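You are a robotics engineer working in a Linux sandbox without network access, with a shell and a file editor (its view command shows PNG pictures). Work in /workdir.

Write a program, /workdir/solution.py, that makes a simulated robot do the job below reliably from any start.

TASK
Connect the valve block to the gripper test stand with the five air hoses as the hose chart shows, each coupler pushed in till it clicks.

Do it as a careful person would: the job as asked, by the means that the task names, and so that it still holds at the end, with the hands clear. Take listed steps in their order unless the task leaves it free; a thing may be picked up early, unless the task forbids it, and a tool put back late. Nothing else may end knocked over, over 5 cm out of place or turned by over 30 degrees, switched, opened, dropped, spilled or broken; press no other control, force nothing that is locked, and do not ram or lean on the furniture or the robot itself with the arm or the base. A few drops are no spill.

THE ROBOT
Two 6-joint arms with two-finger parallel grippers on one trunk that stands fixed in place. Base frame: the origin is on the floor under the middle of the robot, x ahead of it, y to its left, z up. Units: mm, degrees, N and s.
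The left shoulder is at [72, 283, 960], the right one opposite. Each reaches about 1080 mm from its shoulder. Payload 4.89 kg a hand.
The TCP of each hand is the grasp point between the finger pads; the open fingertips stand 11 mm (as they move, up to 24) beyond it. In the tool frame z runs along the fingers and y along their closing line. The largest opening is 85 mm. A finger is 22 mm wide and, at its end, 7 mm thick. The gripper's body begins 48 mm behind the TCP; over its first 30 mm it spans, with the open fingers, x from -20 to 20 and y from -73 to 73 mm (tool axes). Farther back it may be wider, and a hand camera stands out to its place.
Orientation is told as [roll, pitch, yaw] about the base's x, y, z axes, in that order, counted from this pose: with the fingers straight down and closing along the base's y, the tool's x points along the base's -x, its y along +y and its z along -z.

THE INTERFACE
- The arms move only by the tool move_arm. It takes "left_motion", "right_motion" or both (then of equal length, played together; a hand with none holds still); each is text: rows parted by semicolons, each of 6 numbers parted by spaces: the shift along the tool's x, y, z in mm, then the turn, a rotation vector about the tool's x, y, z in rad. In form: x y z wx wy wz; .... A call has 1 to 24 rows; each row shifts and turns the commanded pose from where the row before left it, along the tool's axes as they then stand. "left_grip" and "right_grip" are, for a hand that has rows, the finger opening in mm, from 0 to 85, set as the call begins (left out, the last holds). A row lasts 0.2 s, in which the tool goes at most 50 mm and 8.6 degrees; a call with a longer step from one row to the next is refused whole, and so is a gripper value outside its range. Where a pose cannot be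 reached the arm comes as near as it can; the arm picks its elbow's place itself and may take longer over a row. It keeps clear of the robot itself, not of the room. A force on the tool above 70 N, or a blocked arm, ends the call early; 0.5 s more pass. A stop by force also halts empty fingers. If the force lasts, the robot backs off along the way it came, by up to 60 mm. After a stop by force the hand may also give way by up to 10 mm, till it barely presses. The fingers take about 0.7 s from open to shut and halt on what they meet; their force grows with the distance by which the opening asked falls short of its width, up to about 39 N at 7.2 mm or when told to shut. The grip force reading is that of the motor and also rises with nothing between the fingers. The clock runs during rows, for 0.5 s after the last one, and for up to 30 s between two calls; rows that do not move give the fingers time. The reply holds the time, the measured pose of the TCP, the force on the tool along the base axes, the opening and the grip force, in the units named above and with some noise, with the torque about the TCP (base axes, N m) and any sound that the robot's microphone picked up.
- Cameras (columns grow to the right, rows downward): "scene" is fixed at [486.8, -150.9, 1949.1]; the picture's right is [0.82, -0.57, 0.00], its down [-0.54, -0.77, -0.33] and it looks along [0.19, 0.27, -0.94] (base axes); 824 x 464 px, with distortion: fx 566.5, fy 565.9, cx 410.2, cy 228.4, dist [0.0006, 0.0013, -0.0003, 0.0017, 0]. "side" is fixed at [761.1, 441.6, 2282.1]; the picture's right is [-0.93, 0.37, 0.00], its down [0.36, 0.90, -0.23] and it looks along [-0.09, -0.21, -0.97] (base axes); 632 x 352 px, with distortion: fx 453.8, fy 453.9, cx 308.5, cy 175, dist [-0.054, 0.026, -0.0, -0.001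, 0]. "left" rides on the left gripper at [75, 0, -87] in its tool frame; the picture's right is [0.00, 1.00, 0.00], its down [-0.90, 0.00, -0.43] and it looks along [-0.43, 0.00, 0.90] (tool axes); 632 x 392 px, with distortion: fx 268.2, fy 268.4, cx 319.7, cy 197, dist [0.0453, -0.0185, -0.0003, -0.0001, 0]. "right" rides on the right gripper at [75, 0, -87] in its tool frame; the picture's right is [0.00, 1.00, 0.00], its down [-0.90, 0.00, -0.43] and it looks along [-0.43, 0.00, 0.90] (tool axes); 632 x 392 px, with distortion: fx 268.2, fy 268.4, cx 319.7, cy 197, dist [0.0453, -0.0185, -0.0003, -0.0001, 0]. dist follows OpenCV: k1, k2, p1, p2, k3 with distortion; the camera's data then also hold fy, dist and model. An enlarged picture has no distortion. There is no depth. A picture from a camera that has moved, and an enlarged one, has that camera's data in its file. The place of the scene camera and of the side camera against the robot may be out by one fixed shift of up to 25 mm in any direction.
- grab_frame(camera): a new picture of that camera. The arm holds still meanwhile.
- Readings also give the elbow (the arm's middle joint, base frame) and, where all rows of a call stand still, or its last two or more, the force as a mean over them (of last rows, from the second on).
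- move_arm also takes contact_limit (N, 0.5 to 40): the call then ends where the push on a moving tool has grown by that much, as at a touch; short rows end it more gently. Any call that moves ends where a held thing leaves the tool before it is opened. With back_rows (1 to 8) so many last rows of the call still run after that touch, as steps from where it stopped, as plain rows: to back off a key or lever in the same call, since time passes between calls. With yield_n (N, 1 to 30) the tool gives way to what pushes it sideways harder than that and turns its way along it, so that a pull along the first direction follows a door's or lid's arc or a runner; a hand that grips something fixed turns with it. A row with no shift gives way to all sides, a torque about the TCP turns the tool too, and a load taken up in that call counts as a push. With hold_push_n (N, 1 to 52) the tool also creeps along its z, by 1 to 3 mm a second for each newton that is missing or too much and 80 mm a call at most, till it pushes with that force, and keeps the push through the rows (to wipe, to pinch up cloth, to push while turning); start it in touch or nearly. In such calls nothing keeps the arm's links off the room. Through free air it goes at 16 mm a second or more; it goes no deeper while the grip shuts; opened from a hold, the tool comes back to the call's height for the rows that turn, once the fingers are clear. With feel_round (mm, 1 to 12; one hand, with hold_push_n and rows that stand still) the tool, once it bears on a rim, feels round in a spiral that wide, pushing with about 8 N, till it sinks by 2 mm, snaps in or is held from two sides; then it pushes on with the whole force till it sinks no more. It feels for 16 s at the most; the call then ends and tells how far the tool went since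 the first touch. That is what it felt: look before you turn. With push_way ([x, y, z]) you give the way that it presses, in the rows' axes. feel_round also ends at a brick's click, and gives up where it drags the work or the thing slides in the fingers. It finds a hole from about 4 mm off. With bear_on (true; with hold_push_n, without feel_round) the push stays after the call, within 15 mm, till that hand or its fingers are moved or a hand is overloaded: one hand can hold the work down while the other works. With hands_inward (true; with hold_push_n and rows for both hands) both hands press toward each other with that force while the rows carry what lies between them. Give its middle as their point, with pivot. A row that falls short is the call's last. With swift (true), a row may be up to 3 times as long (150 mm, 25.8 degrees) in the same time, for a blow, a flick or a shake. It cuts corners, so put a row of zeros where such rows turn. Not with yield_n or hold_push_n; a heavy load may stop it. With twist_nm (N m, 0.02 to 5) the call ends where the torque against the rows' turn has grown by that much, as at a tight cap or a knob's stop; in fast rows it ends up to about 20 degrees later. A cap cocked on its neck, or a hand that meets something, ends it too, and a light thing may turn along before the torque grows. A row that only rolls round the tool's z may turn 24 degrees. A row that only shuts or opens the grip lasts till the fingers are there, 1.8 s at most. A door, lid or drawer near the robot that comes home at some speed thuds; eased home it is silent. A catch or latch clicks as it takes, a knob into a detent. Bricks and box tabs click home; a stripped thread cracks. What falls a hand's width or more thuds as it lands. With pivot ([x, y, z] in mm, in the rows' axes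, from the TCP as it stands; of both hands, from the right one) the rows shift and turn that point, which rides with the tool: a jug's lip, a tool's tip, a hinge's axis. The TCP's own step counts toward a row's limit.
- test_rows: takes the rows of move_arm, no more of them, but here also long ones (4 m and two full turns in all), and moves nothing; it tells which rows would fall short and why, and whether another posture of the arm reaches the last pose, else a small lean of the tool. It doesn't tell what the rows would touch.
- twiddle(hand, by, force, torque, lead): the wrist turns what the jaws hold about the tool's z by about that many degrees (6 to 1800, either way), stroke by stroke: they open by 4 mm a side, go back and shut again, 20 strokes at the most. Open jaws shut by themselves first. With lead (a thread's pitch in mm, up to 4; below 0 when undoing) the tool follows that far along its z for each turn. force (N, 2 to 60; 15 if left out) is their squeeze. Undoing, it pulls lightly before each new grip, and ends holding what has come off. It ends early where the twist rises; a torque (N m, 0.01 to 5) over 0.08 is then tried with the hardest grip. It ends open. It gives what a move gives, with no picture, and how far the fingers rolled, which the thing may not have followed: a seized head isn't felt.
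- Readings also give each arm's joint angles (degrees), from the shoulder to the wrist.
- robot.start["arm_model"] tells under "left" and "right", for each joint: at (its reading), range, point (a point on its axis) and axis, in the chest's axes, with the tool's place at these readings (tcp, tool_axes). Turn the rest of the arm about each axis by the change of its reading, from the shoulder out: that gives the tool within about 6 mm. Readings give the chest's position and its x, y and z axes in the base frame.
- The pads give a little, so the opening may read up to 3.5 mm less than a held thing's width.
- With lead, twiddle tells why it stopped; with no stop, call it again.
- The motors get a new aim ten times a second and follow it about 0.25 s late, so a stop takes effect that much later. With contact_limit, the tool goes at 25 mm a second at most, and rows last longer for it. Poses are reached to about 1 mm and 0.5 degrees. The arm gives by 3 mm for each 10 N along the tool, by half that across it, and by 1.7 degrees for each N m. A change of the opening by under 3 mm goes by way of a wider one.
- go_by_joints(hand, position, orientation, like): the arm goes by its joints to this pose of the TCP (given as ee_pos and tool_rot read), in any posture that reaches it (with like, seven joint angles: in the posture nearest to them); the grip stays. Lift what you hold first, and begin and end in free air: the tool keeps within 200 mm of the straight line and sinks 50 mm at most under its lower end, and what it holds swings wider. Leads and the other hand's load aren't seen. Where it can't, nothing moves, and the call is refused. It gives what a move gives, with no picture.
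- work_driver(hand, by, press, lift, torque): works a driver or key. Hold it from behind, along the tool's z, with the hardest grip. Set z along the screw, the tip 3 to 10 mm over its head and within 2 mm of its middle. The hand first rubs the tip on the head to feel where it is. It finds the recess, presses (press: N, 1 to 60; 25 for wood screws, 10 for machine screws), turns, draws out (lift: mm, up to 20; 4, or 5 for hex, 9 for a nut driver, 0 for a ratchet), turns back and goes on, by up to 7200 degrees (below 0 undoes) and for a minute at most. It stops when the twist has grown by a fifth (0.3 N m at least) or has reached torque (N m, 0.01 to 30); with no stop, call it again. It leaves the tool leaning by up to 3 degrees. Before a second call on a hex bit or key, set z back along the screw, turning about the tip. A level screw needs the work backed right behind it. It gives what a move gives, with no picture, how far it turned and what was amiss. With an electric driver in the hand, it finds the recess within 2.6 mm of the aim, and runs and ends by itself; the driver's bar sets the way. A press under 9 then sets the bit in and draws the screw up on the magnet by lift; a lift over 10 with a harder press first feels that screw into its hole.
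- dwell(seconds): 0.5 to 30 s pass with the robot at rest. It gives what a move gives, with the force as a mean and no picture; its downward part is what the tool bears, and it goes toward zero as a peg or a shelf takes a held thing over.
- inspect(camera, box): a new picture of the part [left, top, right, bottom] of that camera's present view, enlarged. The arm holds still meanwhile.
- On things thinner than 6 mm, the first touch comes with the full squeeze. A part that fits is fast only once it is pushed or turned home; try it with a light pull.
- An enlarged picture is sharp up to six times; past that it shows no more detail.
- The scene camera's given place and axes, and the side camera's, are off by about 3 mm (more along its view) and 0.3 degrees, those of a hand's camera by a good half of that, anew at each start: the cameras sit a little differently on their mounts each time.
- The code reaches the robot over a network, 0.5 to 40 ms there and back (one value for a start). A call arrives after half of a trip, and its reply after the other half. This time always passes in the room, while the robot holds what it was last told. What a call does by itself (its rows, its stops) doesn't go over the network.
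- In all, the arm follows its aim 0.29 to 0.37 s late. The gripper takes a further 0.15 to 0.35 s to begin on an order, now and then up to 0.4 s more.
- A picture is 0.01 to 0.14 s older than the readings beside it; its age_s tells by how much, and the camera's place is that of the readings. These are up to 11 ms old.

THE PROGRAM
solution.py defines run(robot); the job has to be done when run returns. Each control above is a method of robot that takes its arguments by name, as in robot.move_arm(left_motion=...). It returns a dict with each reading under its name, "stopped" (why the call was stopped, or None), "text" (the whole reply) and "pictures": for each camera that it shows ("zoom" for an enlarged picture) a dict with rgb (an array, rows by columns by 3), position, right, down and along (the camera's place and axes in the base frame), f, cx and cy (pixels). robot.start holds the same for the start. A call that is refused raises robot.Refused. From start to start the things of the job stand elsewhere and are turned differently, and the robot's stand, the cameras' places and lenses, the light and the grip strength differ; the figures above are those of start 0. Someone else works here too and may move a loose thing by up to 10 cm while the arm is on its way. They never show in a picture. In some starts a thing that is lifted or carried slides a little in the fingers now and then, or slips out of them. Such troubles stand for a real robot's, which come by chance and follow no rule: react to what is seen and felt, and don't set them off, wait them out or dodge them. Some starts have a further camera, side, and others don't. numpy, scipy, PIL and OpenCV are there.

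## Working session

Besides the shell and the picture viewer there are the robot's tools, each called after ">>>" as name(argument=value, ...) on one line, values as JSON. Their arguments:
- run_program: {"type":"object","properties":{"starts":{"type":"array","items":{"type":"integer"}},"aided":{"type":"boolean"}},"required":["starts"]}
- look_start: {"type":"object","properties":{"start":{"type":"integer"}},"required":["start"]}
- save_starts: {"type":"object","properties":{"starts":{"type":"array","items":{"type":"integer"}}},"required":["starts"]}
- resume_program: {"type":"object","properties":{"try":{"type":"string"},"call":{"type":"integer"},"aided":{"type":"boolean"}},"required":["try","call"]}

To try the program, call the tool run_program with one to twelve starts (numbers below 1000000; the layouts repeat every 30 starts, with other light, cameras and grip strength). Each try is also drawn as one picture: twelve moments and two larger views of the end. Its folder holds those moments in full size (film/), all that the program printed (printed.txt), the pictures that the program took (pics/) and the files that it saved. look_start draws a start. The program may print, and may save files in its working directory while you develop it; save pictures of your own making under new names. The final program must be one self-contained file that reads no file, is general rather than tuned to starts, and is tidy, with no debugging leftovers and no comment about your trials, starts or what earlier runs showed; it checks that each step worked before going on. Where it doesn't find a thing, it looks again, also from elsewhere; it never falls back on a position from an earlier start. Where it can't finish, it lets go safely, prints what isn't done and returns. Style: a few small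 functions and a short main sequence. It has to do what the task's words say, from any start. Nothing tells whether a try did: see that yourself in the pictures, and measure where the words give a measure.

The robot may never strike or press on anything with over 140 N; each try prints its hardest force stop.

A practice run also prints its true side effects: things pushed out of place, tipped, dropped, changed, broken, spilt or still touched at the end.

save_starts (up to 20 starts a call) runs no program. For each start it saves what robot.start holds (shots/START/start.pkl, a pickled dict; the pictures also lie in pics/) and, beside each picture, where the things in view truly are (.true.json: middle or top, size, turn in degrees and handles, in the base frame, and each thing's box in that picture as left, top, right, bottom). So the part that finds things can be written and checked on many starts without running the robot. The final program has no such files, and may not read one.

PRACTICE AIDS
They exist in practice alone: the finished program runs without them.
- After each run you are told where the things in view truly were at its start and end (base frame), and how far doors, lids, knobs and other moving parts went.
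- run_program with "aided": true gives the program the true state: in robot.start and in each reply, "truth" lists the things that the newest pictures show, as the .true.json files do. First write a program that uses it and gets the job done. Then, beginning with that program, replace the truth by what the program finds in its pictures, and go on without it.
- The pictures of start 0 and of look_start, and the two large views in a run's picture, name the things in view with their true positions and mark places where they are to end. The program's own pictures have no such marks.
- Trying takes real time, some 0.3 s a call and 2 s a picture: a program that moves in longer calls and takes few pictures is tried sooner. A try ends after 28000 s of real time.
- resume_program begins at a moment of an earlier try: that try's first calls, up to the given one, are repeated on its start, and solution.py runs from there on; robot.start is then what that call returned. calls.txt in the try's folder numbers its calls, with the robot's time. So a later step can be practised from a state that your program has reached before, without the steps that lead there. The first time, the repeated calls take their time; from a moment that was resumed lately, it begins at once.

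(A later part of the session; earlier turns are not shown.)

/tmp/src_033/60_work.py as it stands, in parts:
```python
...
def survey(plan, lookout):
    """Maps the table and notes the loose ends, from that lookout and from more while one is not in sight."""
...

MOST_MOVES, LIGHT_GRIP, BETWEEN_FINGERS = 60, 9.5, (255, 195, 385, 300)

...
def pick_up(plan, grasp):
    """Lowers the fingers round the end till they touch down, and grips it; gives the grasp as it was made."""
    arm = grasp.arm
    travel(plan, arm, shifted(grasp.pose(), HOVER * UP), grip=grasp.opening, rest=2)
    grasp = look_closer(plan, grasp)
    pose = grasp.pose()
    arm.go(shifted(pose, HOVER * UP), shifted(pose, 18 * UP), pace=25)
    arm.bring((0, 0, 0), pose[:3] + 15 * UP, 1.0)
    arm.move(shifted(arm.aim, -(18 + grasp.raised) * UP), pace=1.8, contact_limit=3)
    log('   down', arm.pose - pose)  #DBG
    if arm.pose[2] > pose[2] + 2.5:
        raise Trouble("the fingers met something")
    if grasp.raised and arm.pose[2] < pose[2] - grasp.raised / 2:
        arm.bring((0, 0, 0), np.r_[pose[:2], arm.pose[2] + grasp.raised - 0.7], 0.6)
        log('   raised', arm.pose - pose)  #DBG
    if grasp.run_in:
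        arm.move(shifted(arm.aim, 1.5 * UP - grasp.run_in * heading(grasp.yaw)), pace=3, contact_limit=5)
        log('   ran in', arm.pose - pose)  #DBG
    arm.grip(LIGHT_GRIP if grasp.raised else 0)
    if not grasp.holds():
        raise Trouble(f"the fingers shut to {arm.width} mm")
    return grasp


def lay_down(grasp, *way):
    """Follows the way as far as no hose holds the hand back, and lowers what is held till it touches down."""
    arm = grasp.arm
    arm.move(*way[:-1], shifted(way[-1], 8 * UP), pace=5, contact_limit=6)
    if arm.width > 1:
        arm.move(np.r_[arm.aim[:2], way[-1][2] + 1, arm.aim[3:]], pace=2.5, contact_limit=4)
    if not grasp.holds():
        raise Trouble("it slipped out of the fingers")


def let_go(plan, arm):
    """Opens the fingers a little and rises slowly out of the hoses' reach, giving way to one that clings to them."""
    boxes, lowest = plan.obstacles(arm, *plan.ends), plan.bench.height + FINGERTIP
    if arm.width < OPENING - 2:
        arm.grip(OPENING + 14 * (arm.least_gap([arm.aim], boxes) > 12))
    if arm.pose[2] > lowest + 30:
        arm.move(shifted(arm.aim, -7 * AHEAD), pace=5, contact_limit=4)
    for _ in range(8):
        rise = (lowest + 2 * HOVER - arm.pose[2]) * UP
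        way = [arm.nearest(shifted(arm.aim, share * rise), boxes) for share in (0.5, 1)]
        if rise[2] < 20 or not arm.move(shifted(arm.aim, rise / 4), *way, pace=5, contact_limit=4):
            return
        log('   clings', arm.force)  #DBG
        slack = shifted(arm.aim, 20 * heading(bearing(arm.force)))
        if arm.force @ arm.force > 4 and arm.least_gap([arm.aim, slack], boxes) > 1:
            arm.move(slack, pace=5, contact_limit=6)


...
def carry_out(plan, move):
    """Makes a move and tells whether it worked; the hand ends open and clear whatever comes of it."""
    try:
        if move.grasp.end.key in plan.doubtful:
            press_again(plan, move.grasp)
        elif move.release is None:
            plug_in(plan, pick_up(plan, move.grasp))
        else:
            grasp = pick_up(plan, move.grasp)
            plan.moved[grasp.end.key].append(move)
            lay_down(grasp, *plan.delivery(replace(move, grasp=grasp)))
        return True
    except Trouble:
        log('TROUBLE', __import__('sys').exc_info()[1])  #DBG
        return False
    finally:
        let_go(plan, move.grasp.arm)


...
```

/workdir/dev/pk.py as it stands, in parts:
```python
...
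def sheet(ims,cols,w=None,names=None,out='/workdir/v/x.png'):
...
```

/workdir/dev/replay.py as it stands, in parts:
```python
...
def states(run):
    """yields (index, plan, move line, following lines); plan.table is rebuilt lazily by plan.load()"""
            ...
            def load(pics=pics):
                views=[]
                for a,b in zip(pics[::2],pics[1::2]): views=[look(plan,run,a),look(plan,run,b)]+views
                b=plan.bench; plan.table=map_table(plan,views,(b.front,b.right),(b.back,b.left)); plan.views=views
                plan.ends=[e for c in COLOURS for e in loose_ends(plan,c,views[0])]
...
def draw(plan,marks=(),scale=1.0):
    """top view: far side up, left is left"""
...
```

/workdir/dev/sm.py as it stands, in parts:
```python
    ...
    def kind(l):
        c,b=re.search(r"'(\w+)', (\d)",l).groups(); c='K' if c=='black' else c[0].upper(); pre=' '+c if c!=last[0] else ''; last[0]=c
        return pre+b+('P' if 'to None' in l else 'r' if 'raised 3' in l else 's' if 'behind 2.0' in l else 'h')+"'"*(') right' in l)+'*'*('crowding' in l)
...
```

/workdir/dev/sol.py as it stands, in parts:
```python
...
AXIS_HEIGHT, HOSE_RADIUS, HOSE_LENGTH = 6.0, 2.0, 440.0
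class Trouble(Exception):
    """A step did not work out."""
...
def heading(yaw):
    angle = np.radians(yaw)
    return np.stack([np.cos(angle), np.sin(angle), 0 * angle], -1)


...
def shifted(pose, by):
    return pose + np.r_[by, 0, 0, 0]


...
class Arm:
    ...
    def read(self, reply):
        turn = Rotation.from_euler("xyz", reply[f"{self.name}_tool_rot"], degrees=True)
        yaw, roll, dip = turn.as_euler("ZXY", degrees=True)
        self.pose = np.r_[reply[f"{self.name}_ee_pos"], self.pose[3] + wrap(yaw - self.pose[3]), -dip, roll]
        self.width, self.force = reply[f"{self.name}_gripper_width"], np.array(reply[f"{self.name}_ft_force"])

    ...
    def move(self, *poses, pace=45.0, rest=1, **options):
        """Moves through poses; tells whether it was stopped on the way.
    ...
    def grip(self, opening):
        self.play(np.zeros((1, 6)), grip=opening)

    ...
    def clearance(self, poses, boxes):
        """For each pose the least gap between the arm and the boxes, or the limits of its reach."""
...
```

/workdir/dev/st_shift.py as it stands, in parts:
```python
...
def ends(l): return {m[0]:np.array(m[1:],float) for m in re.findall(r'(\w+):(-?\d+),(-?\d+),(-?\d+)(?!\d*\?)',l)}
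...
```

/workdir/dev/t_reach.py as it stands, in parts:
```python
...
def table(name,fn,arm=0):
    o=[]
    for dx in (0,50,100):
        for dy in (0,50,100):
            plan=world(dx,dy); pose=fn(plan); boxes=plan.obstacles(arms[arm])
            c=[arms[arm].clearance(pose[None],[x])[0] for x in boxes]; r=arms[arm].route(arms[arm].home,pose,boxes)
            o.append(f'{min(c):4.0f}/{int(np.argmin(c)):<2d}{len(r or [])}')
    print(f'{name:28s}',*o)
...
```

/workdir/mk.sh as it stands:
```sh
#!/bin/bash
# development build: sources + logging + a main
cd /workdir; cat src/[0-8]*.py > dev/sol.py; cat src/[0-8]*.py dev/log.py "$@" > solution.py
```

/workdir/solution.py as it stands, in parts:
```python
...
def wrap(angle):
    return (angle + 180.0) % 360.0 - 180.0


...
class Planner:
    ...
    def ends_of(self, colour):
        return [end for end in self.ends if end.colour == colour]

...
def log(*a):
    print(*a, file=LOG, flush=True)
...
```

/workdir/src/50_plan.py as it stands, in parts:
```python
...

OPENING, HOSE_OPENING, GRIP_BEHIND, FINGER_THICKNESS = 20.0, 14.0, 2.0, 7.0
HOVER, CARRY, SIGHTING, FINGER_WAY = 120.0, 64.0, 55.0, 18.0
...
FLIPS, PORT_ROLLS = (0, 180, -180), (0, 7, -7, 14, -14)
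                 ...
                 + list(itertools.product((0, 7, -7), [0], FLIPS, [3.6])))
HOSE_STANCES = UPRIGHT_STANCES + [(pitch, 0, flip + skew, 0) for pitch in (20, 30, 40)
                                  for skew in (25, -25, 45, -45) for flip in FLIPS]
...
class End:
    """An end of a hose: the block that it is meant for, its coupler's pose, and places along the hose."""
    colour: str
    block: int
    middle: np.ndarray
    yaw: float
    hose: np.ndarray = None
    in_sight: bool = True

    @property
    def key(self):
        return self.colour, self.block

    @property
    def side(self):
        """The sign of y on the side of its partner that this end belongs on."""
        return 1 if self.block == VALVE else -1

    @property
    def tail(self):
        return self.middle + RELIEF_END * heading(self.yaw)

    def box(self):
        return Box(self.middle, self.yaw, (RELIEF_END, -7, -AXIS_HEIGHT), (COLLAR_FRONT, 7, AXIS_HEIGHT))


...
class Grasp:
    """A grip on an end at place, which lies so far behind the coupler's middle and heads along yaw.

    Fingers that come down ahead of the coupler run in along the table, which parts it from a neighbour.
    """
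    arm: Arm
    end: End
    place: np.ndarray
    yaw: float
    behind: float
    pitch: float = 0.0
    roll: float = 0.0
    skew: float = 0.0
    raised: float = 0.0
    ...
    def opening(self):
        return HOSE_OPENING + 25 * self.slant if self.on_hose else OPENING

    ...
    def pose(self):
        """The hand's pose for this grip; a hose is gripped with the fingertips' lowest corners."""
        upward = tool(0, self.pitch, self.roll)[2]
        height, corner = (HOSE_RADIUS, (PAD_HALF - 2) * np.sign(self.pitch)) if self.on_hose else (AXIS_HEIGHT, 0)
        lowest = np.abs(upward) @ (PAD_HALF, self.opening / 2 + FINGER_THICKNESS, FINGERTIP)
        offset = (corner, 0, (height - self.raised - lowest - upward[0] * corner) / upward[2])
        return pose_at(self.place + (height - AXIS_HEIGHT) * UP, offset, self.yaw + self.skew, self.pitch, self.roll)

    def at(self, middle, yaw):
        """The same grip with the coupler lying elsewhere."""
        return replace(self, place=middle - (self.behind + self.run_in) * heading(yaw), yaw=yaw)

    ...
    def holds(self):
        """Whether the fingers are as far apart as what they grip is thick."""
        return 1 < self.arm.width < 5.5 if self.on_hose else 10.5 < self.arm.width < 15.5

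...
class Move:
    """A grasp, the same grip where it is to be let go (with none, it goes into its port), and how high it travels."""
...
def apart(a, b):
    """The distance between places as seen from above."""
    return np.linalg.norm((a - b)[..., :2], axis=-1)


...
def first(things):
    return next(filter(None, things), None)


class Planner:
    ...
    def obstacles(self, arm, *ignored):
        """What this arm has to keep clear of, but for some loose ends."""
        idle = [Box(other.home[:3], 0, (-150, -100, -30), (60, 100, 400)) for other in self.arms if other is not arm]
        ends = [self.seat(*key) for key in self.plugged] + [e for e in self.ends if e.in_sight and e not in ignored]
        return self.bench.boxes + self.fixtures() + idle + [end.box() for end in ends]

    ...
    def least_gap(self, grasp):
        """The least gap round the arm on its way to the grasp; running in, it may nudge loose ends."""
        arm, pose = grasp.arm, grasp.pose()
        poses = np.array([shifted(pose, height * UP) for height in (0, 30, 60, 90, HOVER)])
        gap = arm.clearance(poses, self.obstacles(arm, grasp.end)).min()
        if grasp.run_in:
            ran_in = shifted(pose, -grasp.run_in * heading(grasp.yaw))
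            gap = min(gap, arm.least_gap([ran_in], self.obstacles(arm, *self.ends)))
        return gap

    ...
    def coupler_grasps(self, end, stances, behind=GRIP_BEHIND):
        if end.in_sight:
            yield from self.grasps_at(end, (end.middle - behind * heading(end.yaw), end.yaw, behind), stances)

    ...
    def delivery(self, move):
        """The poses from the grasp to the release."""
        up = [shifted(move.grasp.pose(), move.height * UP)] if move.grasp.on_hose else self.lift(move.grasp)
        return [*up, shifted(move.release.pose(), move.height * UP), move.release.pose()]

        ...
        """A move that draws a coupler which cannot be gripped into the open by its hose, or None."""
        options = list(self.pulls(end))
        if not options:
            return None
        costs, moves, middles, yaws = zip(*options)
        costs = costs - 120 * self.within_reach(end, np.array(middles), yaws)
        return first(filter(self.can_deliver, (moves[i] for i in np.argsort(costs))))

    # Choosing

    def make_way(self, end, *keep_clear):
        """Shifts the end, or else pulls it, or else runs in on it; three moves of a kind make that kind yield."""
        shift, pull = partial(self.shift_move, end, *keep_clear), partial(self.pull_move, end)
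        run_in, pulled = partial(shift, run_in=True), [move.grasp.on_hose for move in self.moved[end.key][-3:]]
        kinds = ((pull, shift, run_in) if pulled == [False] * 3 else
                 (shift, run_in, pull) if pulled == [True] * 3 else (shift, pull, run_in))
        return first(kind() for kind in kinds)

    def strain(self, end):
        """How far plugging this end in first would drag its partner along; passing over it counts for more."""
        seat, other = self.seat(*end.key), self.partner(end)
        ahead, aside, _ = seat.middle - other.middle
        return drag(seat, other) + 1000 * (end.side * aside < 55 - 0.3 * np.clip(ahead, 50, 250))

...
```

View /workdir/v/x.png

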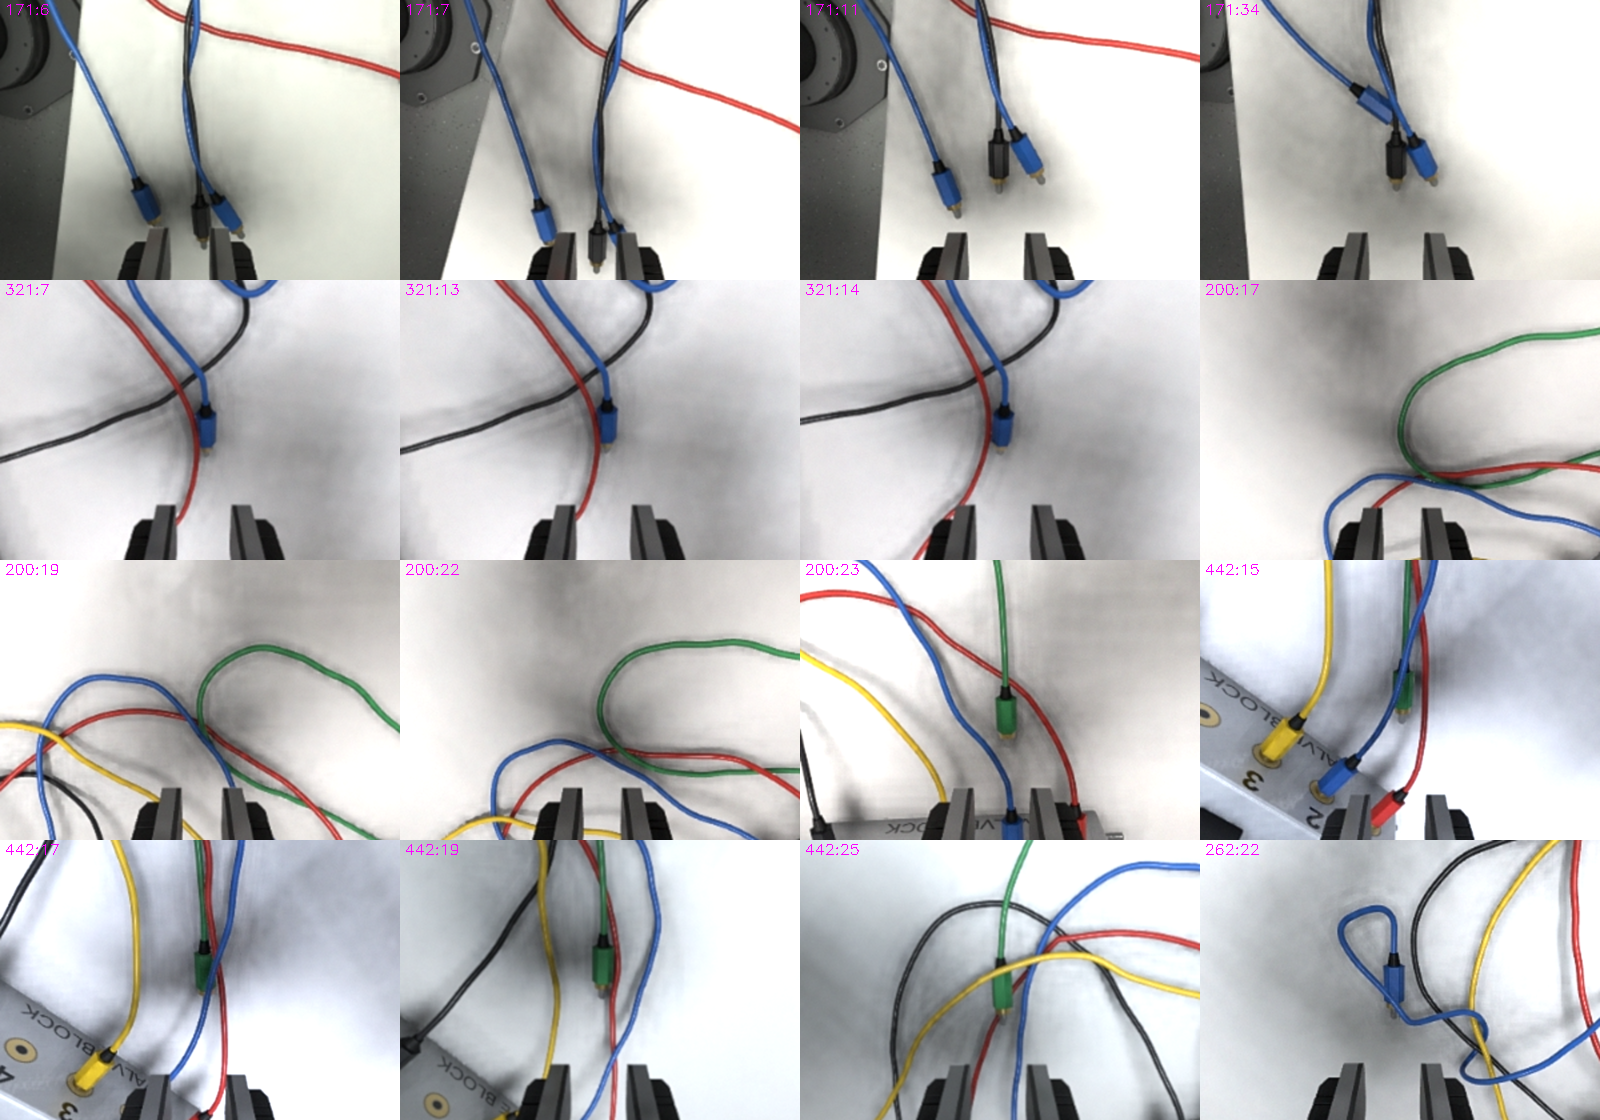

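```bash
cd /workdir; python - <<'E'
p='src/50_plan.py'; s=open(p).read()
def rep(a,b):
    global s
    assert s.count(a)==1,(a,s.count(a)); s=s.replace(a,b)
rep("OPENING, HOSE_OPENING, GRIP_BEHIND, FINGER_THICKNESS = 20.0, 14.0, 2.0, 7.0","OPENING, HOSE_OPENING, ASTRIDE_OPENING, GRIP_BEHIND, FINGER_THICKNESS = 20.0, 14.0, 11.0, 2.0, 7.0")
rep("HOSE_STANCES = UPRIGHT","ASTRIDE_STANCES = list(itertools.product((0, 7, -7), [0], FLIPS, [8.5]))\nHOSE_STANCES = UPRIGHT")
rep('''    Fingers that come down ahead of the coupler run in along the table, which parts it from a neighbour.
''','''    Fingers that come down ahead of the coupler run in along the table, which parts it from a neighbour.
    Fingers that are raised above its middle only sit astride it, and need no room at its sides.
''')
rep('''    @property
    def run_in(self):''','''    @property
    def astride(self):
        return self.raised > AXIS_HEIGHT

    @property
    def run_in(self):''')
rep("        return HOSE_OPENING + 25 * self.slant if self.on_hose else OPENING","        return HOSE_OPENING + 25 * self.slant if self.on_hose else ASTRIDE_OPENING if self.astride else OPENING")
rep('''    # Choosing
''','''    def nudge_move(self, end):
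        """A move that slides the coupler sideways along the table, to where there is most room, or None."""
        ways = np.multiply.outer(np.arange(10.0, 50, 5), heading(end.yaw + np.array([70, 90, 110, -70, -90, -110])))
        room = np.minimum(self.table.at(self.table.room(end.colour), end.middle + ways), 30).sum(0)
        for way, grasp in itertools.product(ways[-1, np.argsort(-room)], self.coupler_grasps(end, ASTRIDE_STANCES)):
            release = replace(grasp, place=grasp.place + way)
            if grasp.arm.least_gap([grasp.pose(), release.pose()], self.obstacles(grasp.arm, *self.ends)) > 3:
                return Move(grasp, release)
        return None

    # Choosing
''')
old=s[s.index("    def make_way"):s.index("    def strain")]
rep(old,'''    def make_way(self, end, *keep_clear):
        """Shifts the end, or else pulls it, runs in on it or nudges it; a kind that was used over and over yields."""
        shift, pull = partial(self.shift_move, end, *keep_clear), partial(self.pull_move, end)
        run_in, nudge = partial(shift, run_in=True), partial(self.nudge_move, end)
        earlier = [move.grasp for move in self.moved[end.key]]
        pulled = [grasp.on_hose for grasp in earlier[-3:]]
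        kinds = ([pull, shift, run_in] if pulled == [False] * 3 else
                 [shift, run_in, pull] if pulled == [True] * 3 else [shift, pull, run_in])
        if self.crowding or sum(grasp.astride for grasp in earlier[-2:]) < 2:
            kinds.append(nudge)
        return first(kind() for kind in kinds)

''')
open(p,'w').write(s)
p='src/60_work.py'; s=open(p).read()
rep('''    arm.grip(LIGHT_GRIP if grasp.raised else 0)
    if not grasp.holds():
        raise Trouble(f"the fingers shut to {arm.width} mm")
    return grasp
''','''    if not grasp.astride:
        arm.grip(LIGHT_GRIP if grasp.raised else 0)
        if not grasp.holds():
            raise Trouble(f"the fingers shut to {arm.width} mm")
    return grasp
''')
rep('''def lay_down(grasp, *way):''','''def lay_down(grasp, *way):''')
rep('''def let_go(plan, arm):''','''def move_aside(plan, move):
    """Takes an end to where it is to be let go, or as far that way as its hose allows."""
    grasp, arm = pick_up(plan, move.grasp), move.grasp.arm
    plan.moved[grasp.end.key].append(move)
    if grasp.astride:
        arm.move(shifted(arm.aim, move.release.place - move.grasp.place), pace=2.5, contact_limit=6)
    else:
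        lay_down(grasp, *plan.delivery(replace(move, grasp=grasp)))
    if apart(arm.pose, move.release.pose()) > 10 and apart(arm.pose, grasp.pose()) < 25:
        raise Trouble("it is held back")


def let_go(plan, arm):''')
rep('''            grasp = pick_up(plan, move.grasp)
            plan.moved[grasp.end.key].append(move)
            lay_down(grasp, *plan.delivery(replace(move, grasp=grasp)))
        return True''','''            move_aside(plan, move)
        return True''')
rep("MOST_MOVES, LIGHT_GRIP, BETWEEN_FINGERS = 60,","MOST_MOVES, LIGHT_GRIP, BETWEEN_FINGERS = 90,")
open(p,'w').write(s)
E
cat dev/mkresume.py dev/rechoose.py dev/sm.py
```

```text
# mkresume.py run k -- prints a function resumed(robot) that rebuilds the plan as at survey k, and the call number
import sys; sys.path.insert(0,'dev')
from replay import *
run,K=sys.argv[1],int(sys.argv[2])
for k,plan,line,rest in states(run):
    if k==K: break
L=open(f'runs/{run}/log.txt').read(); call=int(re.search(rf'\[(\d+)\] picture {plan.pics[0]} ',L)[1])-1
print(f'# resume {run} at call {call}',file=sys.stderr)
b=plan.bench; f=lambda a:f'np.array({np.array(a,float).round(4).tolist()})'
print(f'''
def set_up(robot):
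    robot.start = dict(robot.start); robot.start['text'] = ''
    robot.start.setdefault('arm_model', {{n: {{'point': [p]}} for n, p in { {a.name:(a.base-[0,0,960]).tolist() for a in plan.arms} }.items()}})
    robot.start.setdefault('chest position', [0, 0, 960])
    arms = Arm(robot, 'left'), Arm(robot, 'right')
    arms[0].mount, arms[1].mount = {f(plan.arms[0].mount)}, {f(plan.arms[1].mount)}
    blocks = [{", ".join(f"Block({f(x.middle)}, {x.yaw})" for x in plan.blocks)}]
    bench = Bench({b.height}, {b.front}, {b.back}, {b.right}, {b.left}, [{", ".join(f"Box({f(x.origin)}, 0, {f(x.low)}, {f(x.high)})" for x in b.boxes)}])
    plan = Planner(arms, blocks, bench, {plan.ports}); plan.plugged = set({list(plan.plugged)})
    log('SETUP', blocks, arms[0].mount, arms[1].mount, plan.ports, bench.height, bench.front, bench.left, bench.right)
    log('PLUGGED', list(plan.plugged))
    return plan
''')
# rechoose.py cols width run:k,k  -- the present planner's choice (cyan) against the logged one (magenta)
import sys; sys.path.insert(0,'dev')
from replay import *
ims,names=[],[]
for spec in sys.argv[3:]:
    run,ks=spec.split(':'); ks=[int(k) for k in ks.split(',')]
    for k,plan,line,rest in states(run):
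        if k in ks:
            plan.load(); t=time.time(); m=plan.choose(0)
            if not m: m=plan.choose(1)
            marks=logged(plan,line); txt='none'
            if m:
                g,r=m.grasp,m.release; c=(0,170,190); to=r.place if r else plan.seat(*g.end.key).middle
                marks+=[(g.end.middle,None,c),(g.place,to,c)]+([(to,to+30*heading(r.yaw),(0,0,0))] if r else [])
                txt=f"{g.end.key} {g.arm.name} {'P' if not r else 'h' if g.on_hose else 'r' if g.raised else 's'} p{g.pitch} sk{g.skew} h{m.height:.0f} {'CROWD'*plan.crowding}"
            ims.append(draw(plan,marks)); names.append(f'{run[-2:]}:{k} {txt}'); print(names[-1],plan.order,round(time.time()-t,1))
        if k>=max(ks): break
pk.sheet(ims,int(sys.argv[1]),int(sys.argv[2]),names)
# short summary of runs: sm.py 017
import sys,glob,re
for d in sorted(glob.glob(f'runs/{sys.argv[1]}_start*'),key=lambda d:int(d.split('start')[1])):
    L=open(d+'/log.txt').read().split('\n')
    moves=[l for l in L if l.startswith('MOVE')]
    last=[None]
    def kind(l):
        c,b=re.search(r"'(\w+)', (\d)",l).groups(); c='K' if c=='black' else c[0].upper(); pre=' '+c if c!=last[0] else ''; last[0]=c
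        return pre+b+('P' if 'to None' in l else 'r' if 'raised 3' in l else 's' if 'behind 2.0' in l else 'h')+"'"*(') right' in l)+'*'*('crowding' in l)
    seq=''
    for l in L:
        if l.startswith('MOVE'): seq+=kind(l)
        elif l.startswith('TROUBLE'): seq+='!'
        elif l.startswith('IDLE'): seq+='_'
        elif l.startswith('   clings'): seq+='c'
        elif l.startswith('   felt'): seq+='f'
        elif l.startswith('   pushed on'): seq+='o'
        elif 'left the tool' in l: seq+='(slip)'
        elif 'heard' in l and 'pop' in l.partition('heard')[2]: seq+='(pop)'
        elif 'heard' in l and 'thud' in l.partition('heard')[2]: seq+='(thud)'
    import collections; tr=dict(collections.Counter(l[8:] for l in L if l.startswith('TROUBLE')))
    seated=[float(re.search(r'\) (-?[\d.]+)',l).group(1)) for l in L if l.startswith('   seated')]
    print(d[5:],seq,'|',tr,'| seated',len(seated),min(seated,default=0),open(d+'/printed.txt').read()[-300:].strip().replace('All five hoses are connected as the chart shows.','OK'))
```

```bash
cd /workdir; sed -i "s/else 'r' if 'raised 3' in l else/else 'n' if 'raised 8' in l else 'r' if 'raised 3' in l else/" dev/sm.py; ./mk.sh; cat > /tmp/n.py <<'E'
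import sys; sys.path.insert(0,'dev')
from replay import *
ims=[]
for spec in sys.argv[1:]:
    run,ks,c,b=spec.split(':'); ks=[int(k) for k in ks.split(',')]
    for k,plan,line,rest in states(run):
        if k in ks:
            plan.load(); e=next(e for e in plan.ends if e.key==(c,int(b))); m=plan.nudge_move(e); print(run,k,m and (m.grasp.arm.name,m.grasp.pitch,m.grasp.skew,m.release.place-m.grasp.place,m.grasp.pose()))
            ims.append(draw(plan,[(m.grasp.place,m.release.place,(255,0,255))] if m else []))
        if k>=max(ks): break
pk.sheet(ims,3,530)
E
python /tmp/n.py 033_start434:13,27:red:1 024_start171:11,34:black:1 029_start321:7:blue:0 033_start442:19:green:1;  python dev/mkresume.py 033_start434 13 > /tmp/res.py; ./mk.sh /tmp/res.py
```

```text
033_start434 13 ('left', 0, 0, array([31.8, 31.8,  0. ]), array([686.7,  39.7, 892.6, -45. ,   0. ,   0. ]))
033_start434 27 ('left', 0, 0, array([-30.7, -32.9,   0. ]), array([662.8,  56.3, 892.6, -43. ,   0. ,   0. ]))
024_start171 11 None
024_start171 34 None
029_start321 7 ('left', 0, 0, array([-44.9,   3.1,   0. ]), array([619.8, 136.6, 893.6,  86. ,   0. ,   0. ]))
033_start442 19 ('left', 0, 0, array([ 34.5, -28.9,   0. ]), array([705.1, 174.1, 892.9,  50. ,   0. ,   0. ]))# resume 033_start434 at call 286
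```

View /workdir/v/x.png

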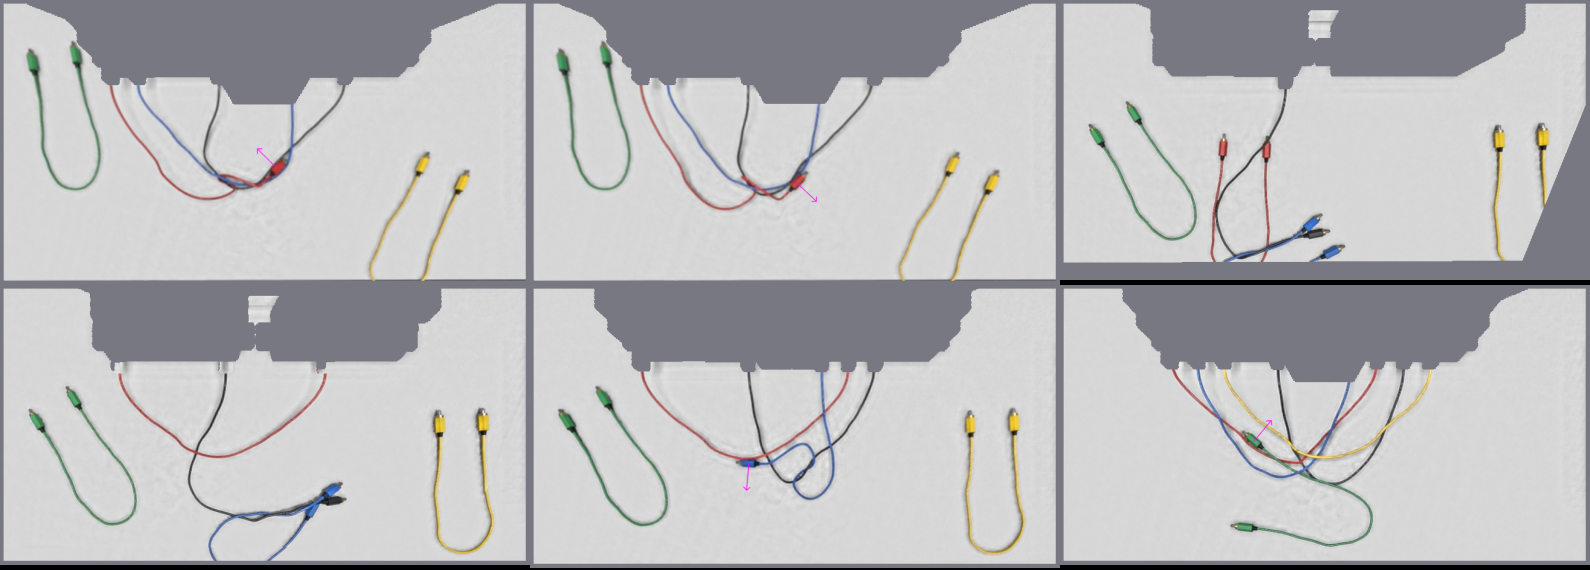

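```bash
cd /workdir; python - <<'E'
p='src/50_plan.py'; s=open(p).read()
def rep(a,b):
    global s
    assert s.count(a)==1,(a,s.count(a)); s=s.replace(a,b)
rep('''        """The least gap round the arm on its way to the grasp; running in, it may nudge loose ends."""''','''        """The least gap round the arm on its way to the grasp; running in or astride, it may touch loose ends."""''')
rep("        gap = arm.clearance(poses, self.obstacles(arm, grasp.end)).min()","        gap = arm.clearance(poses, self.obstacles(arm, grasp.end, *self.ends * grasp.astride)).min()")
rep('''        """A move that slides the coupler sideways along the table, to where there is most room, or None."""''','''        """A move that slides the coupler sideways along the table, toward room and away from the blocks, or None."""''')
rep("end.middle + ways), 30).sum(0)\n","end.middle + ways), 30).sum(0) - ways[-1, :, 0]\n")
open(p,'w').write(s)
E
./mk.sh; python /tmp/n.py 033_start434:13,27:red:1 024_start171:11,34:black:1 029_start321:7:blue:0 033_start442:19:green:1; ./mk.sh /tmp/res.py
```

```text
033_start434 13 ('left', 0, 0, array([-40.8, -19. ,   0. ]), array([686.7,  39.7, 892.6, -45. ,   0. ,   0. ]))
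033_start434 27 ('left', 0, 0, array([-30.7, -32.9,   0. ]), array([662.8,  56.3, 892.6, -43. ,   0. ,   0. ]))
024_start171 11 ('left', 0, 0, array([-44.4,   7. ,   0. ]), array([527.4,  77.7, 892.7, -79. ,   0. ,   0. ]))
024_start171 34 ('left', 0, 0, array([-44.8,  -4.7,   0. ]), array([557.3, -50.3, 892.7, -84. ,   0. ,   0. ]))
029_start321 7 ('left', 0, 0, array([-44.9,   3.1,   0. ]), array([619.8, 136.6, 893.6,  86. ,   0. ,   0. ]))
033_start442 19 ('left', 0, 0, array([-42.3,  15.4,   0. ]), array([705.1, 174.1, 892.9,  50. ,   0. ,   0. ]))
```

>>> resume_program(try="033_start434", call=286)

```text
start 434: the program ran to its end; ended at 4336 s after 1631 calls; force stops 0; side effects: none; picture: runs/034_start434/film.png
truly, at the start (base frame, mm): green air hose middle [744.0, 387.0, 863.0]; green coupler middle [864.0, 444.0, 866.0], turned -80.0 degrees; green coupler middle [876.0, 373.0, 866.0], turned -80.0 degrees; red air hose middle [642.0, 176.0, 864.0]; red coupler middle [765.0, 223.0, 866.0], turned -84.0 degrees; red coupler middle [773.0, 152.0, 866.0], turned -84.0 degrees; black air hose middle [597.0, 131.0, 863.0]; black coupler middle [725.0, 98.0, 866.0], turned -120.0 degrees; black coupler middle [690.0, 35.0, 866.0], turned -119.0 degrees; blue air hose middle [675.0, -57.0, 863.0]; blue coupler middle [789.0, 12.0, 866.0], turned -74.0 degrees; blue coupler middle [808.0, -57.0, 866.0], turned -74.0 degrees; yellow air hose middle [562.0, -180.0, 863.0]; yellow coupler middle [693.0, -201.0, 866.0], turned -115.0 degrees; yellow coupler middle [663.0, -267.0, 866.0], turned -115.0 degrees; beige lamp supply middle [740.0, -480.0, 1015.0], turned -90.0 degrees
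truly, at the end (base frame, mm): green air hose middle [734.0, 24.0, 884.0]; green coupler middle [832.0, 170.0, 910.0], turned -89.0 degrees; green coupler middle [832.0, -140.0, 910.0], turned -91.0 degrees; red air hose middle [706.0, 49.0, 876.0]; red coupler middle [831.0, -19.0, 909.0], turned -94.0 degrees; red coupler middle [737.0, 30.0, 866.0], turned -98.0 degrees; black air hose middle [744.0, 79.0, 887.0]; black coupler middle [832.0, 130.0, 910.0], turned -90.0 degrees; black coupler middle [830.0, -59.0, 909.0], turned -93.0 degrees; blue air hose middle [738.0, 107.0, 885.0]; blue coupler middle [831.0, 249.0, 910.0], turned -87.0 degrees; blue coupler middle [831.0, 20.0, 909.0], turned -89.0 degrees; yellow air hose middle [730.0, 56.0, 892.0]; yellow coupler middle [831.0, 209.0, 910.0], turned -87.0 degrees; yellow coupler middle [830.0, -99.0, 910.0], turned -93.0 degrees
Stopped, as too many moves went wrong.  Not plugged home: red at the valve block.
```

```bash
cd /workdir; python dev/sm.py 034; grep -E "^(MOVE|TROUBLE|IDLE)" runs/034_start434/log.txt | sed 's/ 866.[0-9]//g; s/array//' | cut -c1-130 | head -50
```

```text
034_start434  R1r1P Y0s1P0P G1s0Pf1P_ R0h'!0h'!0hcc_ B0h!__0h*!0h*!_0h*!0h*!0h*!0h'*! R0h*!c B0h*!0h*!0h*! R0h*!0h*!0h*c_ B0h! R0h!_0h! B0h! R0h!_ B0h*!0h*!0h*!0h'*!0h*!0h*!0h*!0h*(pop) K1P' B1P G0P1P' R1P' Y0P1P' K0P B0h0h0h'0h'0h'0h0h'0h'0h0h0h0h'0P R0r!0n!___0s*!0r*!0h*!0h*!0h*!ccc0s*!0r*!0h*!c0h*!0h*!0h*!0n*!___0r!0n0r(slip)! | {'the fingers met something': 26, 'it is held back': 7, 'it does not lie as expected': 9, 'it slipped out of the fingers': 1} | seated 18 0.17 Stopped, as too many moves went wrong.  Not plugged home: red at the valve block.
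MOVE 0 ('red', 1) left [724.5 196.5] 26 behind 2.0 0 0 0 raised 3.6 to (([643.3, 253.6,]), -56, 64.0) red yellow green 
MOVE 1 ('red', 1) left [642.4 252.8] 4 behind 2.0 6 0 0 raised 0 to None red yellow green 
MOVE 2 ('yellow', 0) left [ 690.6 -199.3 ] -24 behind 2.0 10 0 0 raised 0 to (([614.9, -50. ,]), 102, 64.0) yellow green 
MOVE 3 ('yellow', 1) left [ 661.6 -265.4 ] -20 behind 2.0 14 0 0 raised 0 to None yellow green 
MOVE 4 ('yellow', 0) left [625.2  -6.1] 72 behind 2.0 6 0 0 raised 0 to None yellow green 
MOVE 5 ('green', 1) left [871.5 371.5] 11 behind 2.0 14 -9 0 raised 0 to (([585.1, 133.8,]), -110, 64.0) green 
MOVE 6 ('green', 0) left [842.6 433.7] 25 behind 2.0 6 5 0 raised 0 to None green 
MOVE 7 ('green', 1) left [580.5 116.9] -92 behind 2.0 6 0 0 raised 0 to None green 
IDLE
MOVE 9 ('red', 0) right [667.9  66.4] -94 behind 70.0 0 0 0 raised 0 to (([651.4, 159.9,]), -80, 8) red 
TROUBLE the fingers met something
MOVE 10 ('red', 0) right [750.3  16.3] -41 behind 40.0 0 0 0 raised 0 to (([620. , 125.6,]), -40, 50) red blue 
TROUBLE it is held back
MOVE 11 ('red', 0) left [635.2  49.8] -94 behind 140.0 0 0 0 raised 0 to (([562.7, -75.8,]), -54, 8) red blue 
IDLE
MOVE 13 ('blue', 0) left [745.8  99.9] 38 behind 80.0 0 0 0 raised 0 to (([600.8,  99.9,]), 15, 50) blue red 
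TROUBLE it does not lie as expected
IDLE
IDLE
MOVE 16 ('blue', 0) left [774.7 128.5] 41 behind 40.0 0 0 0 raised 0 to (([661.9, 169.5,]), 1, 50) blue crowding
TROUBLE the fingers met something
MOVE 17 ('blue', 0) left [759.4 112.7] 38 behind 70.0 0 0 -180 raised 0 to (([614.4, 112.7,]), 12, 50) blue crowding
TROUBLE it is held back
IDLE
MOVE 19 ('blue', 0) left [746.7 104. ] 37 behind 80.0 0 0 -180 raised 0 to (([610.5, 153.6,]), 0, 50) blue red crowding
TROUBLE it does not lie as expected
MOVE 20 ('blue', 0) left [730.6  92.3] 29 behind 100.0 0 0 -180 raised 0 to (([594.3, 141.9,]), 3, 50) blue red crowding
TROUBLE it does not lie as expected
MOVE 21 ('blue', 0) left [712.3  84.2] 25 behind 120.0 0 0 0 raised 0 to (([576. , 133.8,]), 5, 50) blue red crowding
TROUBLE the fingers met something
MOVE 22 ('blue', 0) right [696.3  75. ] 31 behind 140.0 0 0 0 raised 0 to (([671.1, -67.8,]), 58, 50) blue red crowding
TROUBLE the fingers met something
MOVE 23 ('red', 0) left [637.3 -22. ] 80 behind 80.0 0 0 -180 raised 0 to (([ 616.5, -140.1, ]), 82, 8) blue red crowding
TROUBLE the fingers met something
MOVE 24 ('blue', 0) left [675.5  62. ] 27 behind 160.0 0 0 0 raised 0 to (([650.3, -80.8,]), 54, 50) blue red crowding
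TROUBLE the fingers met something
MOVE 25 ('blue', 0) left [659.5  53.5] 38 behind 180.0 0 0 0 raised 0 to (([634.3, -89.3,]), 53, 50) blue red crowding
TROUBLE the fingers met something
MOVE 26 ('blue', 0) left [646.3  39.1] 59 behind 200.0 0 0 0 raised 0 to (([629.8, -54.4,]), 47, 50) blue red crowding
TROUBLE it is held back
MOVE 27 ('red', 0) left [632.1 -45.7] 39 behind 90.0 0 0 0 raised 0 to (([ 559.3, -106.8, ]), 61, 8) blue red crowding
TROUBLE it does not lie as expected
MOVE 28 ('red', 0) left [631.7  -3.6] 110 behind 50.0 0 0 -180 raised 0 to (([ 534.2, -172.5, ]), 70, 8) blue red crowding
TROUBLE the fingers met something
MOVE 29 ('red', 0) left [617.4 -37.8] -52 behind 120.0 0 0 0 raised 0 to (([ 557.4, -141.7, ]), -12, 8) blue red crowding
IDLE
MOVE 31 ('blue', 0) left [772.5 110. ] 38 behind 40.0 0 0 0 raised 0 to (([712.5,   6.1,]), 54, 50) blue red 
TROUBLE it does not lie as expected
MOVE 32 ('red', 0) left [628.2 -66.2] 2 behind 100.0 0 0 0 raised 0 to (([ 555.4, -127.3, ]), 42, 8) blue red 
TROUBLE it does not lie as expected
```

```bash
cd /workdir; L=runs/034_start434/log.txt; grep -nE "^   seated|^ENDS" $L | sed -n '8,24p' | cut -c1-150; grep -n "pop" $L | cut -c1-220; awk '/^MOVE .*raised 8/{f=1} f{print} /^ENDS/{f=0}' $L | grep -vE "picture|left_grip': 4" | cut -c1-190 | head -40
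```

```text
192:ENDS green1:580,115,-92
221:   seated ('black', 0) 0.94 [0. 0. 0.] back 0.5
222:   seated ('yellow', 0) 0.82 [0. 0. 0.] back -0.5
223:   seated ('blue', 0) 0.19 [ 7. -6.  0.] back 6.75
224:   seated ('green', 0) 0.82 [ 0. -1.  0.] back -0.25
225:   seated ('red', 0) 0.17 [ 5. -6.  0.] back 6.5
229:   seated ('green', 1) 0.89 [-0.  1.  0.] back 0.5
230:   seated ('red', 1) 0.89 [1. 2. 0.] back 0.25
231:   seated ('yellow', 1) 0.91 [1. 1. 0.] back -0.0
232:   seated ('black', 1) 0.82 [-2.  1.  0.] back 0.75
233:   seated ('blue', 1) 0.92 [1. 0. 0.] back -0.0
245:ENDS blue0:801,213,61
259:ENDS red0:677,18,-73?
286:ENDS red0:766,4,-40? blue0:805,210,63
316:ENDS red0:715,54,34? blue0:805,210,63
350:ENDS blue0:804,155,44
364:ENDS red0:637,30,67? blue0:804,155,42
1101:  [889] t=2704 l rows=15 {'contact_limit': 6} [637.1, -59.2, 933.5] [-0.1, 0.1, 51.9] f [-0.1, 0.5, -0.4] w 3.3 34.2 head pan, tilt: [3.7, 41.7] heard: pop
MOVE 68 ('red', 0) left [728.1   3.2 866.1] -37 behind 2.0 0 0 0 raised 8.5 to (array([755.2,  39.1, 866.1]), -37, 64.0) red 
  [1414] t=3881 l rows=8 {'left_grip': 11.0} [730.0, 2.2, 1016.4] [-0.1, 0.1, -37.1] f [0.32, -0.59, -0.53] w 10.5 0.1 head pan, tilt: [3.7, 41.7]
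   closer [727.8   2.4 866.1] -36 was [728.1   3.2 866.1] -37 room 7.0 was 7.0 gap 42.0
  [1416] t=3884 l rows=7  [727.9, 1.8, 908.0] [-0.1, 0.1, -36.1] f [1.2, 0.7, -0.1] w 10.5 0.1 head pan, tilt: [3.7, 41.7]
  [1417] t=3886 l rows=16 {'contact_limit': 3} [728.6, 1.4, 898.8] [-0.1, 0.0, -36.1] f [0.4, -0.4, 0.9] w 11.1 2.2 head pan, tilt: [3.7, 41.7] stopped in row 8 (left hand): the force on the
   down [ 0.8 -1.   6.2 -0.1 -0.  -0.1]
TROUBLE the fingers met something
  [1418] t=3888 l rows=1 {'left_grip': np.float64(34.0)} [727.5, 1.4, 898.7] [-0.1, 0.0, -36.1] f [0.2, 0.05, 0.29] w 34.0 0.0 head pan, tilt: [3.7, 41.7]
  [1419] t=3891 l rows=16 {'contact_limit': 4} [727.3, 2.3, 973.9] [-0.1, 0.0, -36.1] f [0.5, -0.3, -0.5] w 34.0 0.0 head pan, tilt: [3.7, 41.7]
  [1420] t=3895 l rows=16 {'contact_limit': 4} [728.2, 1.7, 1051.2] [-0.1, 0.0, -36.1] f [0.0, 0.4, -0.2] w 34.0 0.0 head pan, tilt: [3.7, 41.7]
  [1421] t=3899 l rows=16 {'contact_limit': 4} [727.4, 1.6, 1124.7] [-0.1, 0.0, -36.1] f [0.3, 0.0, -0.7] w 34.0 0.1 head pan, tilt: [3.7, 41.7]
ENDS red0:729,3,-38
MOVE 83 ('red', 0) left [728.6  26.1 866.1] -12 behind 2.0 0 0 0 raised 8.5 to (array([738. ,  70.2, 866.1]), -12, 64.0) red crowding
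  [1572] t=4214 l rows=8 {'left_grip': 11.0} [729.4, 25.6, 1011.9] [0.1, 0.1, -12.0] f [0.58, -0.22, -0.38] w 10.3 0.2 head pan, tilt: [3.7, 41.7]
   closer [728.9  25.7 866.1] -12 was [728.6  26.1 866.1] -12 room 8.0 was 8.0 gap 60.5
  [1574] t=4216 l rows=7  [728.2, 23.6, 910.8] [0.1, 0.1, -12.0] f [-0.7, 0.1, -0.1] w 10.3 0.1 head pan, tilt: [3.7, 41.7]
  [1575] t=4218 l rows=2  [728.7, 26.7, 907.2] [0.1, 0.1, -12.0] f [0.9, -0.9, -0.3] w 10.3 0.1 head pan, tilt: [3.7, 41.7]
  [1576] t=4220 l rows=16 {'contact_limit': 3} [729.6, 25.9, 897.3] [0.0, 0.1, -12.0] f [-0.3, -0.2, 1.3] w 10.3 0.6 head pan, tilt: [3.7, 41.7] stopped in row 9 (left hand): the force on th
   down [ 0.7  0.2  4.7 -0.  -0.1  0. ]
TROUBLE the fingers met something
  [1577] t=4221 l rows=1 {'left_grip': np.float64(34.0)} [729.5, 26.0, 897.4] [0.0, 0.1, -12.0] f [0.11, 0.1, 0.18] w 34.5 0.1 head pan, tilt: [3.7, 41.7]
  [1578] t=4225 l rows=16 {'contact_limit': 4} [729.3, 25.7, 972.4] [0.0, 0.1, -12.0] f [0.1, -0.3, -0.2] w 34.5 0.1 head pan, tilt: [3.7, 41.7]
  [1579] t=4229 l rows=16 {'contact_limit': 4} [729.4, 25.7, 1049.5] [0.0, 0.1, -12.0] f [0.5, 0.7, 0.5] w 34.5 0.2 head pan, tilt: [3.7, 41.7]
  [1580] t=4233 l rows=16 {'contact_limit': 4} [729.3, 26.3, 1122.6] [0.0, 0.1, -12.0] f [0.4, -0.3, 0.0] w 34.5 0.0 head pan, tilt: [3.7, 41.7]
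ENDS red0:730,24,-16
MOVE 88 ('red', 0) left [729.7  24.9 866.1] -14 behind 2.0 0 0 0 raised 8.5 to (array([725. ,  69.7, 866.1]), -14, 64.0) red 
  [1606] t=4281 l rows=8 {'left_grip': 11.0} [729.5, 23.8, 1012.2] [0.0, 0.2, -13.9] f [0.55, -0.23, -0.38] w 10.4 0.1 head pan, tilt: [3.7, 41.7]
   closer [731.   24.8 866.1] -14 was [729.7  24.9 866.1] -14 room 10.0 was 10.0 gap 57.1
  [1608] t=4283 l rows=7  [732.2, 25.5, 910.2] [0.0, 0.2, -13.9] f [-0.3, -0.2, 0.5] w 10.4 0.1 head pan, tilt: [3.7, 41.7]
  [1609] t=4284 l rows=2  [731.3, 25.2, 907.2] [0.0, 0.2, -13.9] f [-0.7, 0.4, 0.6] w 10.4 0.0 head pan, tilt: [3.7, 41.7]
  [1610] t=4287 l rows=16 {'contact_limit': 3} [730.1, 25.3, 893.9] [0.0, 0.3, -13.9] f [0.1, -0.5, 1.3] w 10.8 0.3 head pan, tilt: [3.7, 41.7] stopped in row 11 (left hand): the force on th
   down [-0.9  0.5  1.3  0.1 -0.3  0. ]
  [1611] t=4291 l rows=20 {'contact_limit': 6} [726.7, 55.4, 896.2] [-0.3, -0.1, -13.9] f [0.6, -0.4, 4.2] w 10.8 0.4 head pan, tilt: [3.7, 41.7] stopped in row 16 (left hand): the force on 
  [1612] t=4292 l rows=1 {'left_grip': np.float64(34.0)} [726.7, 55.2, 896.4] [-0.3, 0.0, -13.9] f [0.16, -0.17, 0.47] w 33.7 0.1 head pan, tilt: [3.7, 41.7]
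  [1613] t=4296 l rows=16 {'contact_limit': 4} [727.3, 55.0, 969.2] [0.2, 0.1, -13.9] f [0.8, 0.7, 0.6] w 33.7 0.1 head pan, tilt: [3.7, 41.7]
  [1614] t=4300 l rows=16 {'contact_limit': 4} [727.5, 55.4, 1046.3] [0.2, 0.1, -13.9] f [0.3, -0.3, 0.6] w 33.7 0.0 head pan, tilt: [3.7, 41.7]
  [1615] t=4304 l rows=16 {'contact_limit': 4} [727.2, 55.0, 1119.4] [0.2, 0.1, -13.9] f [0.6, -0.6, -0.4] w 33.7 0.0 head pan, tilt: [3.7, 41.7]
ENDS red0:737,34,-5
```

```bash
cd /workdir; sed -i 's/MOST_MOVES, LIGHT_GRIP, BETWEEN_FINGERS = 90,/MOST_MOVES, LIGHT_GRIP, BETWEEN_FINGERS = 60,/' src/60_work.py; cat > /tmp/nt.py <<'E'

def connect(plan):
    survey(plan, 0)
    for key in [("black", 0), ("blue", 0), ("red", 1), ("blue", 1), ("black", 1), ("red", 0)]:
        end = first(e for e in plan.ends if e.key == key)
        move = end and plan.nudge_move(end)
        if not move:
            print(key, 'no move'); continue
        log('MOVE', 0, key, move.grasp.place, 'raised 8')
        ok = carry_out(plan, move)
        survey(plan, 0)
        now = min(plan.ends_of(key[0]), key=lambda e: apart(e.middle, end.middle + 0.5 * (move.release.place - move.grasp.place)))
        print(key, ok, 'asked', (move.release.place - move.grasp.place)[:2].round(), 'got', (now.middle - end.middle)[:2].round(), 'turned', round(wrap(now.yaw - end.yaw)))
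E
./mk.sh /tmp/nt.py; tail -5 solution.py
```

```text
        log('MOVE', 0, key, move.grasp.place, 'raised 8')
        ok = carry_out(plan, move)
        survey(plan, 0)
        now = min(plan.ends_of(key[0]), key=lambda e: apart(e.middle, end.middle + 0.5 * (move.release.place - move.grasp.place)))
        print(key, ok, 'asked', (move.release.place - move.grasp.place)[:2].round(), 'got', (now.middle - end.middle)[:2].round(), 'turned', round(wrap(now.yaw - end.yaw)))
```

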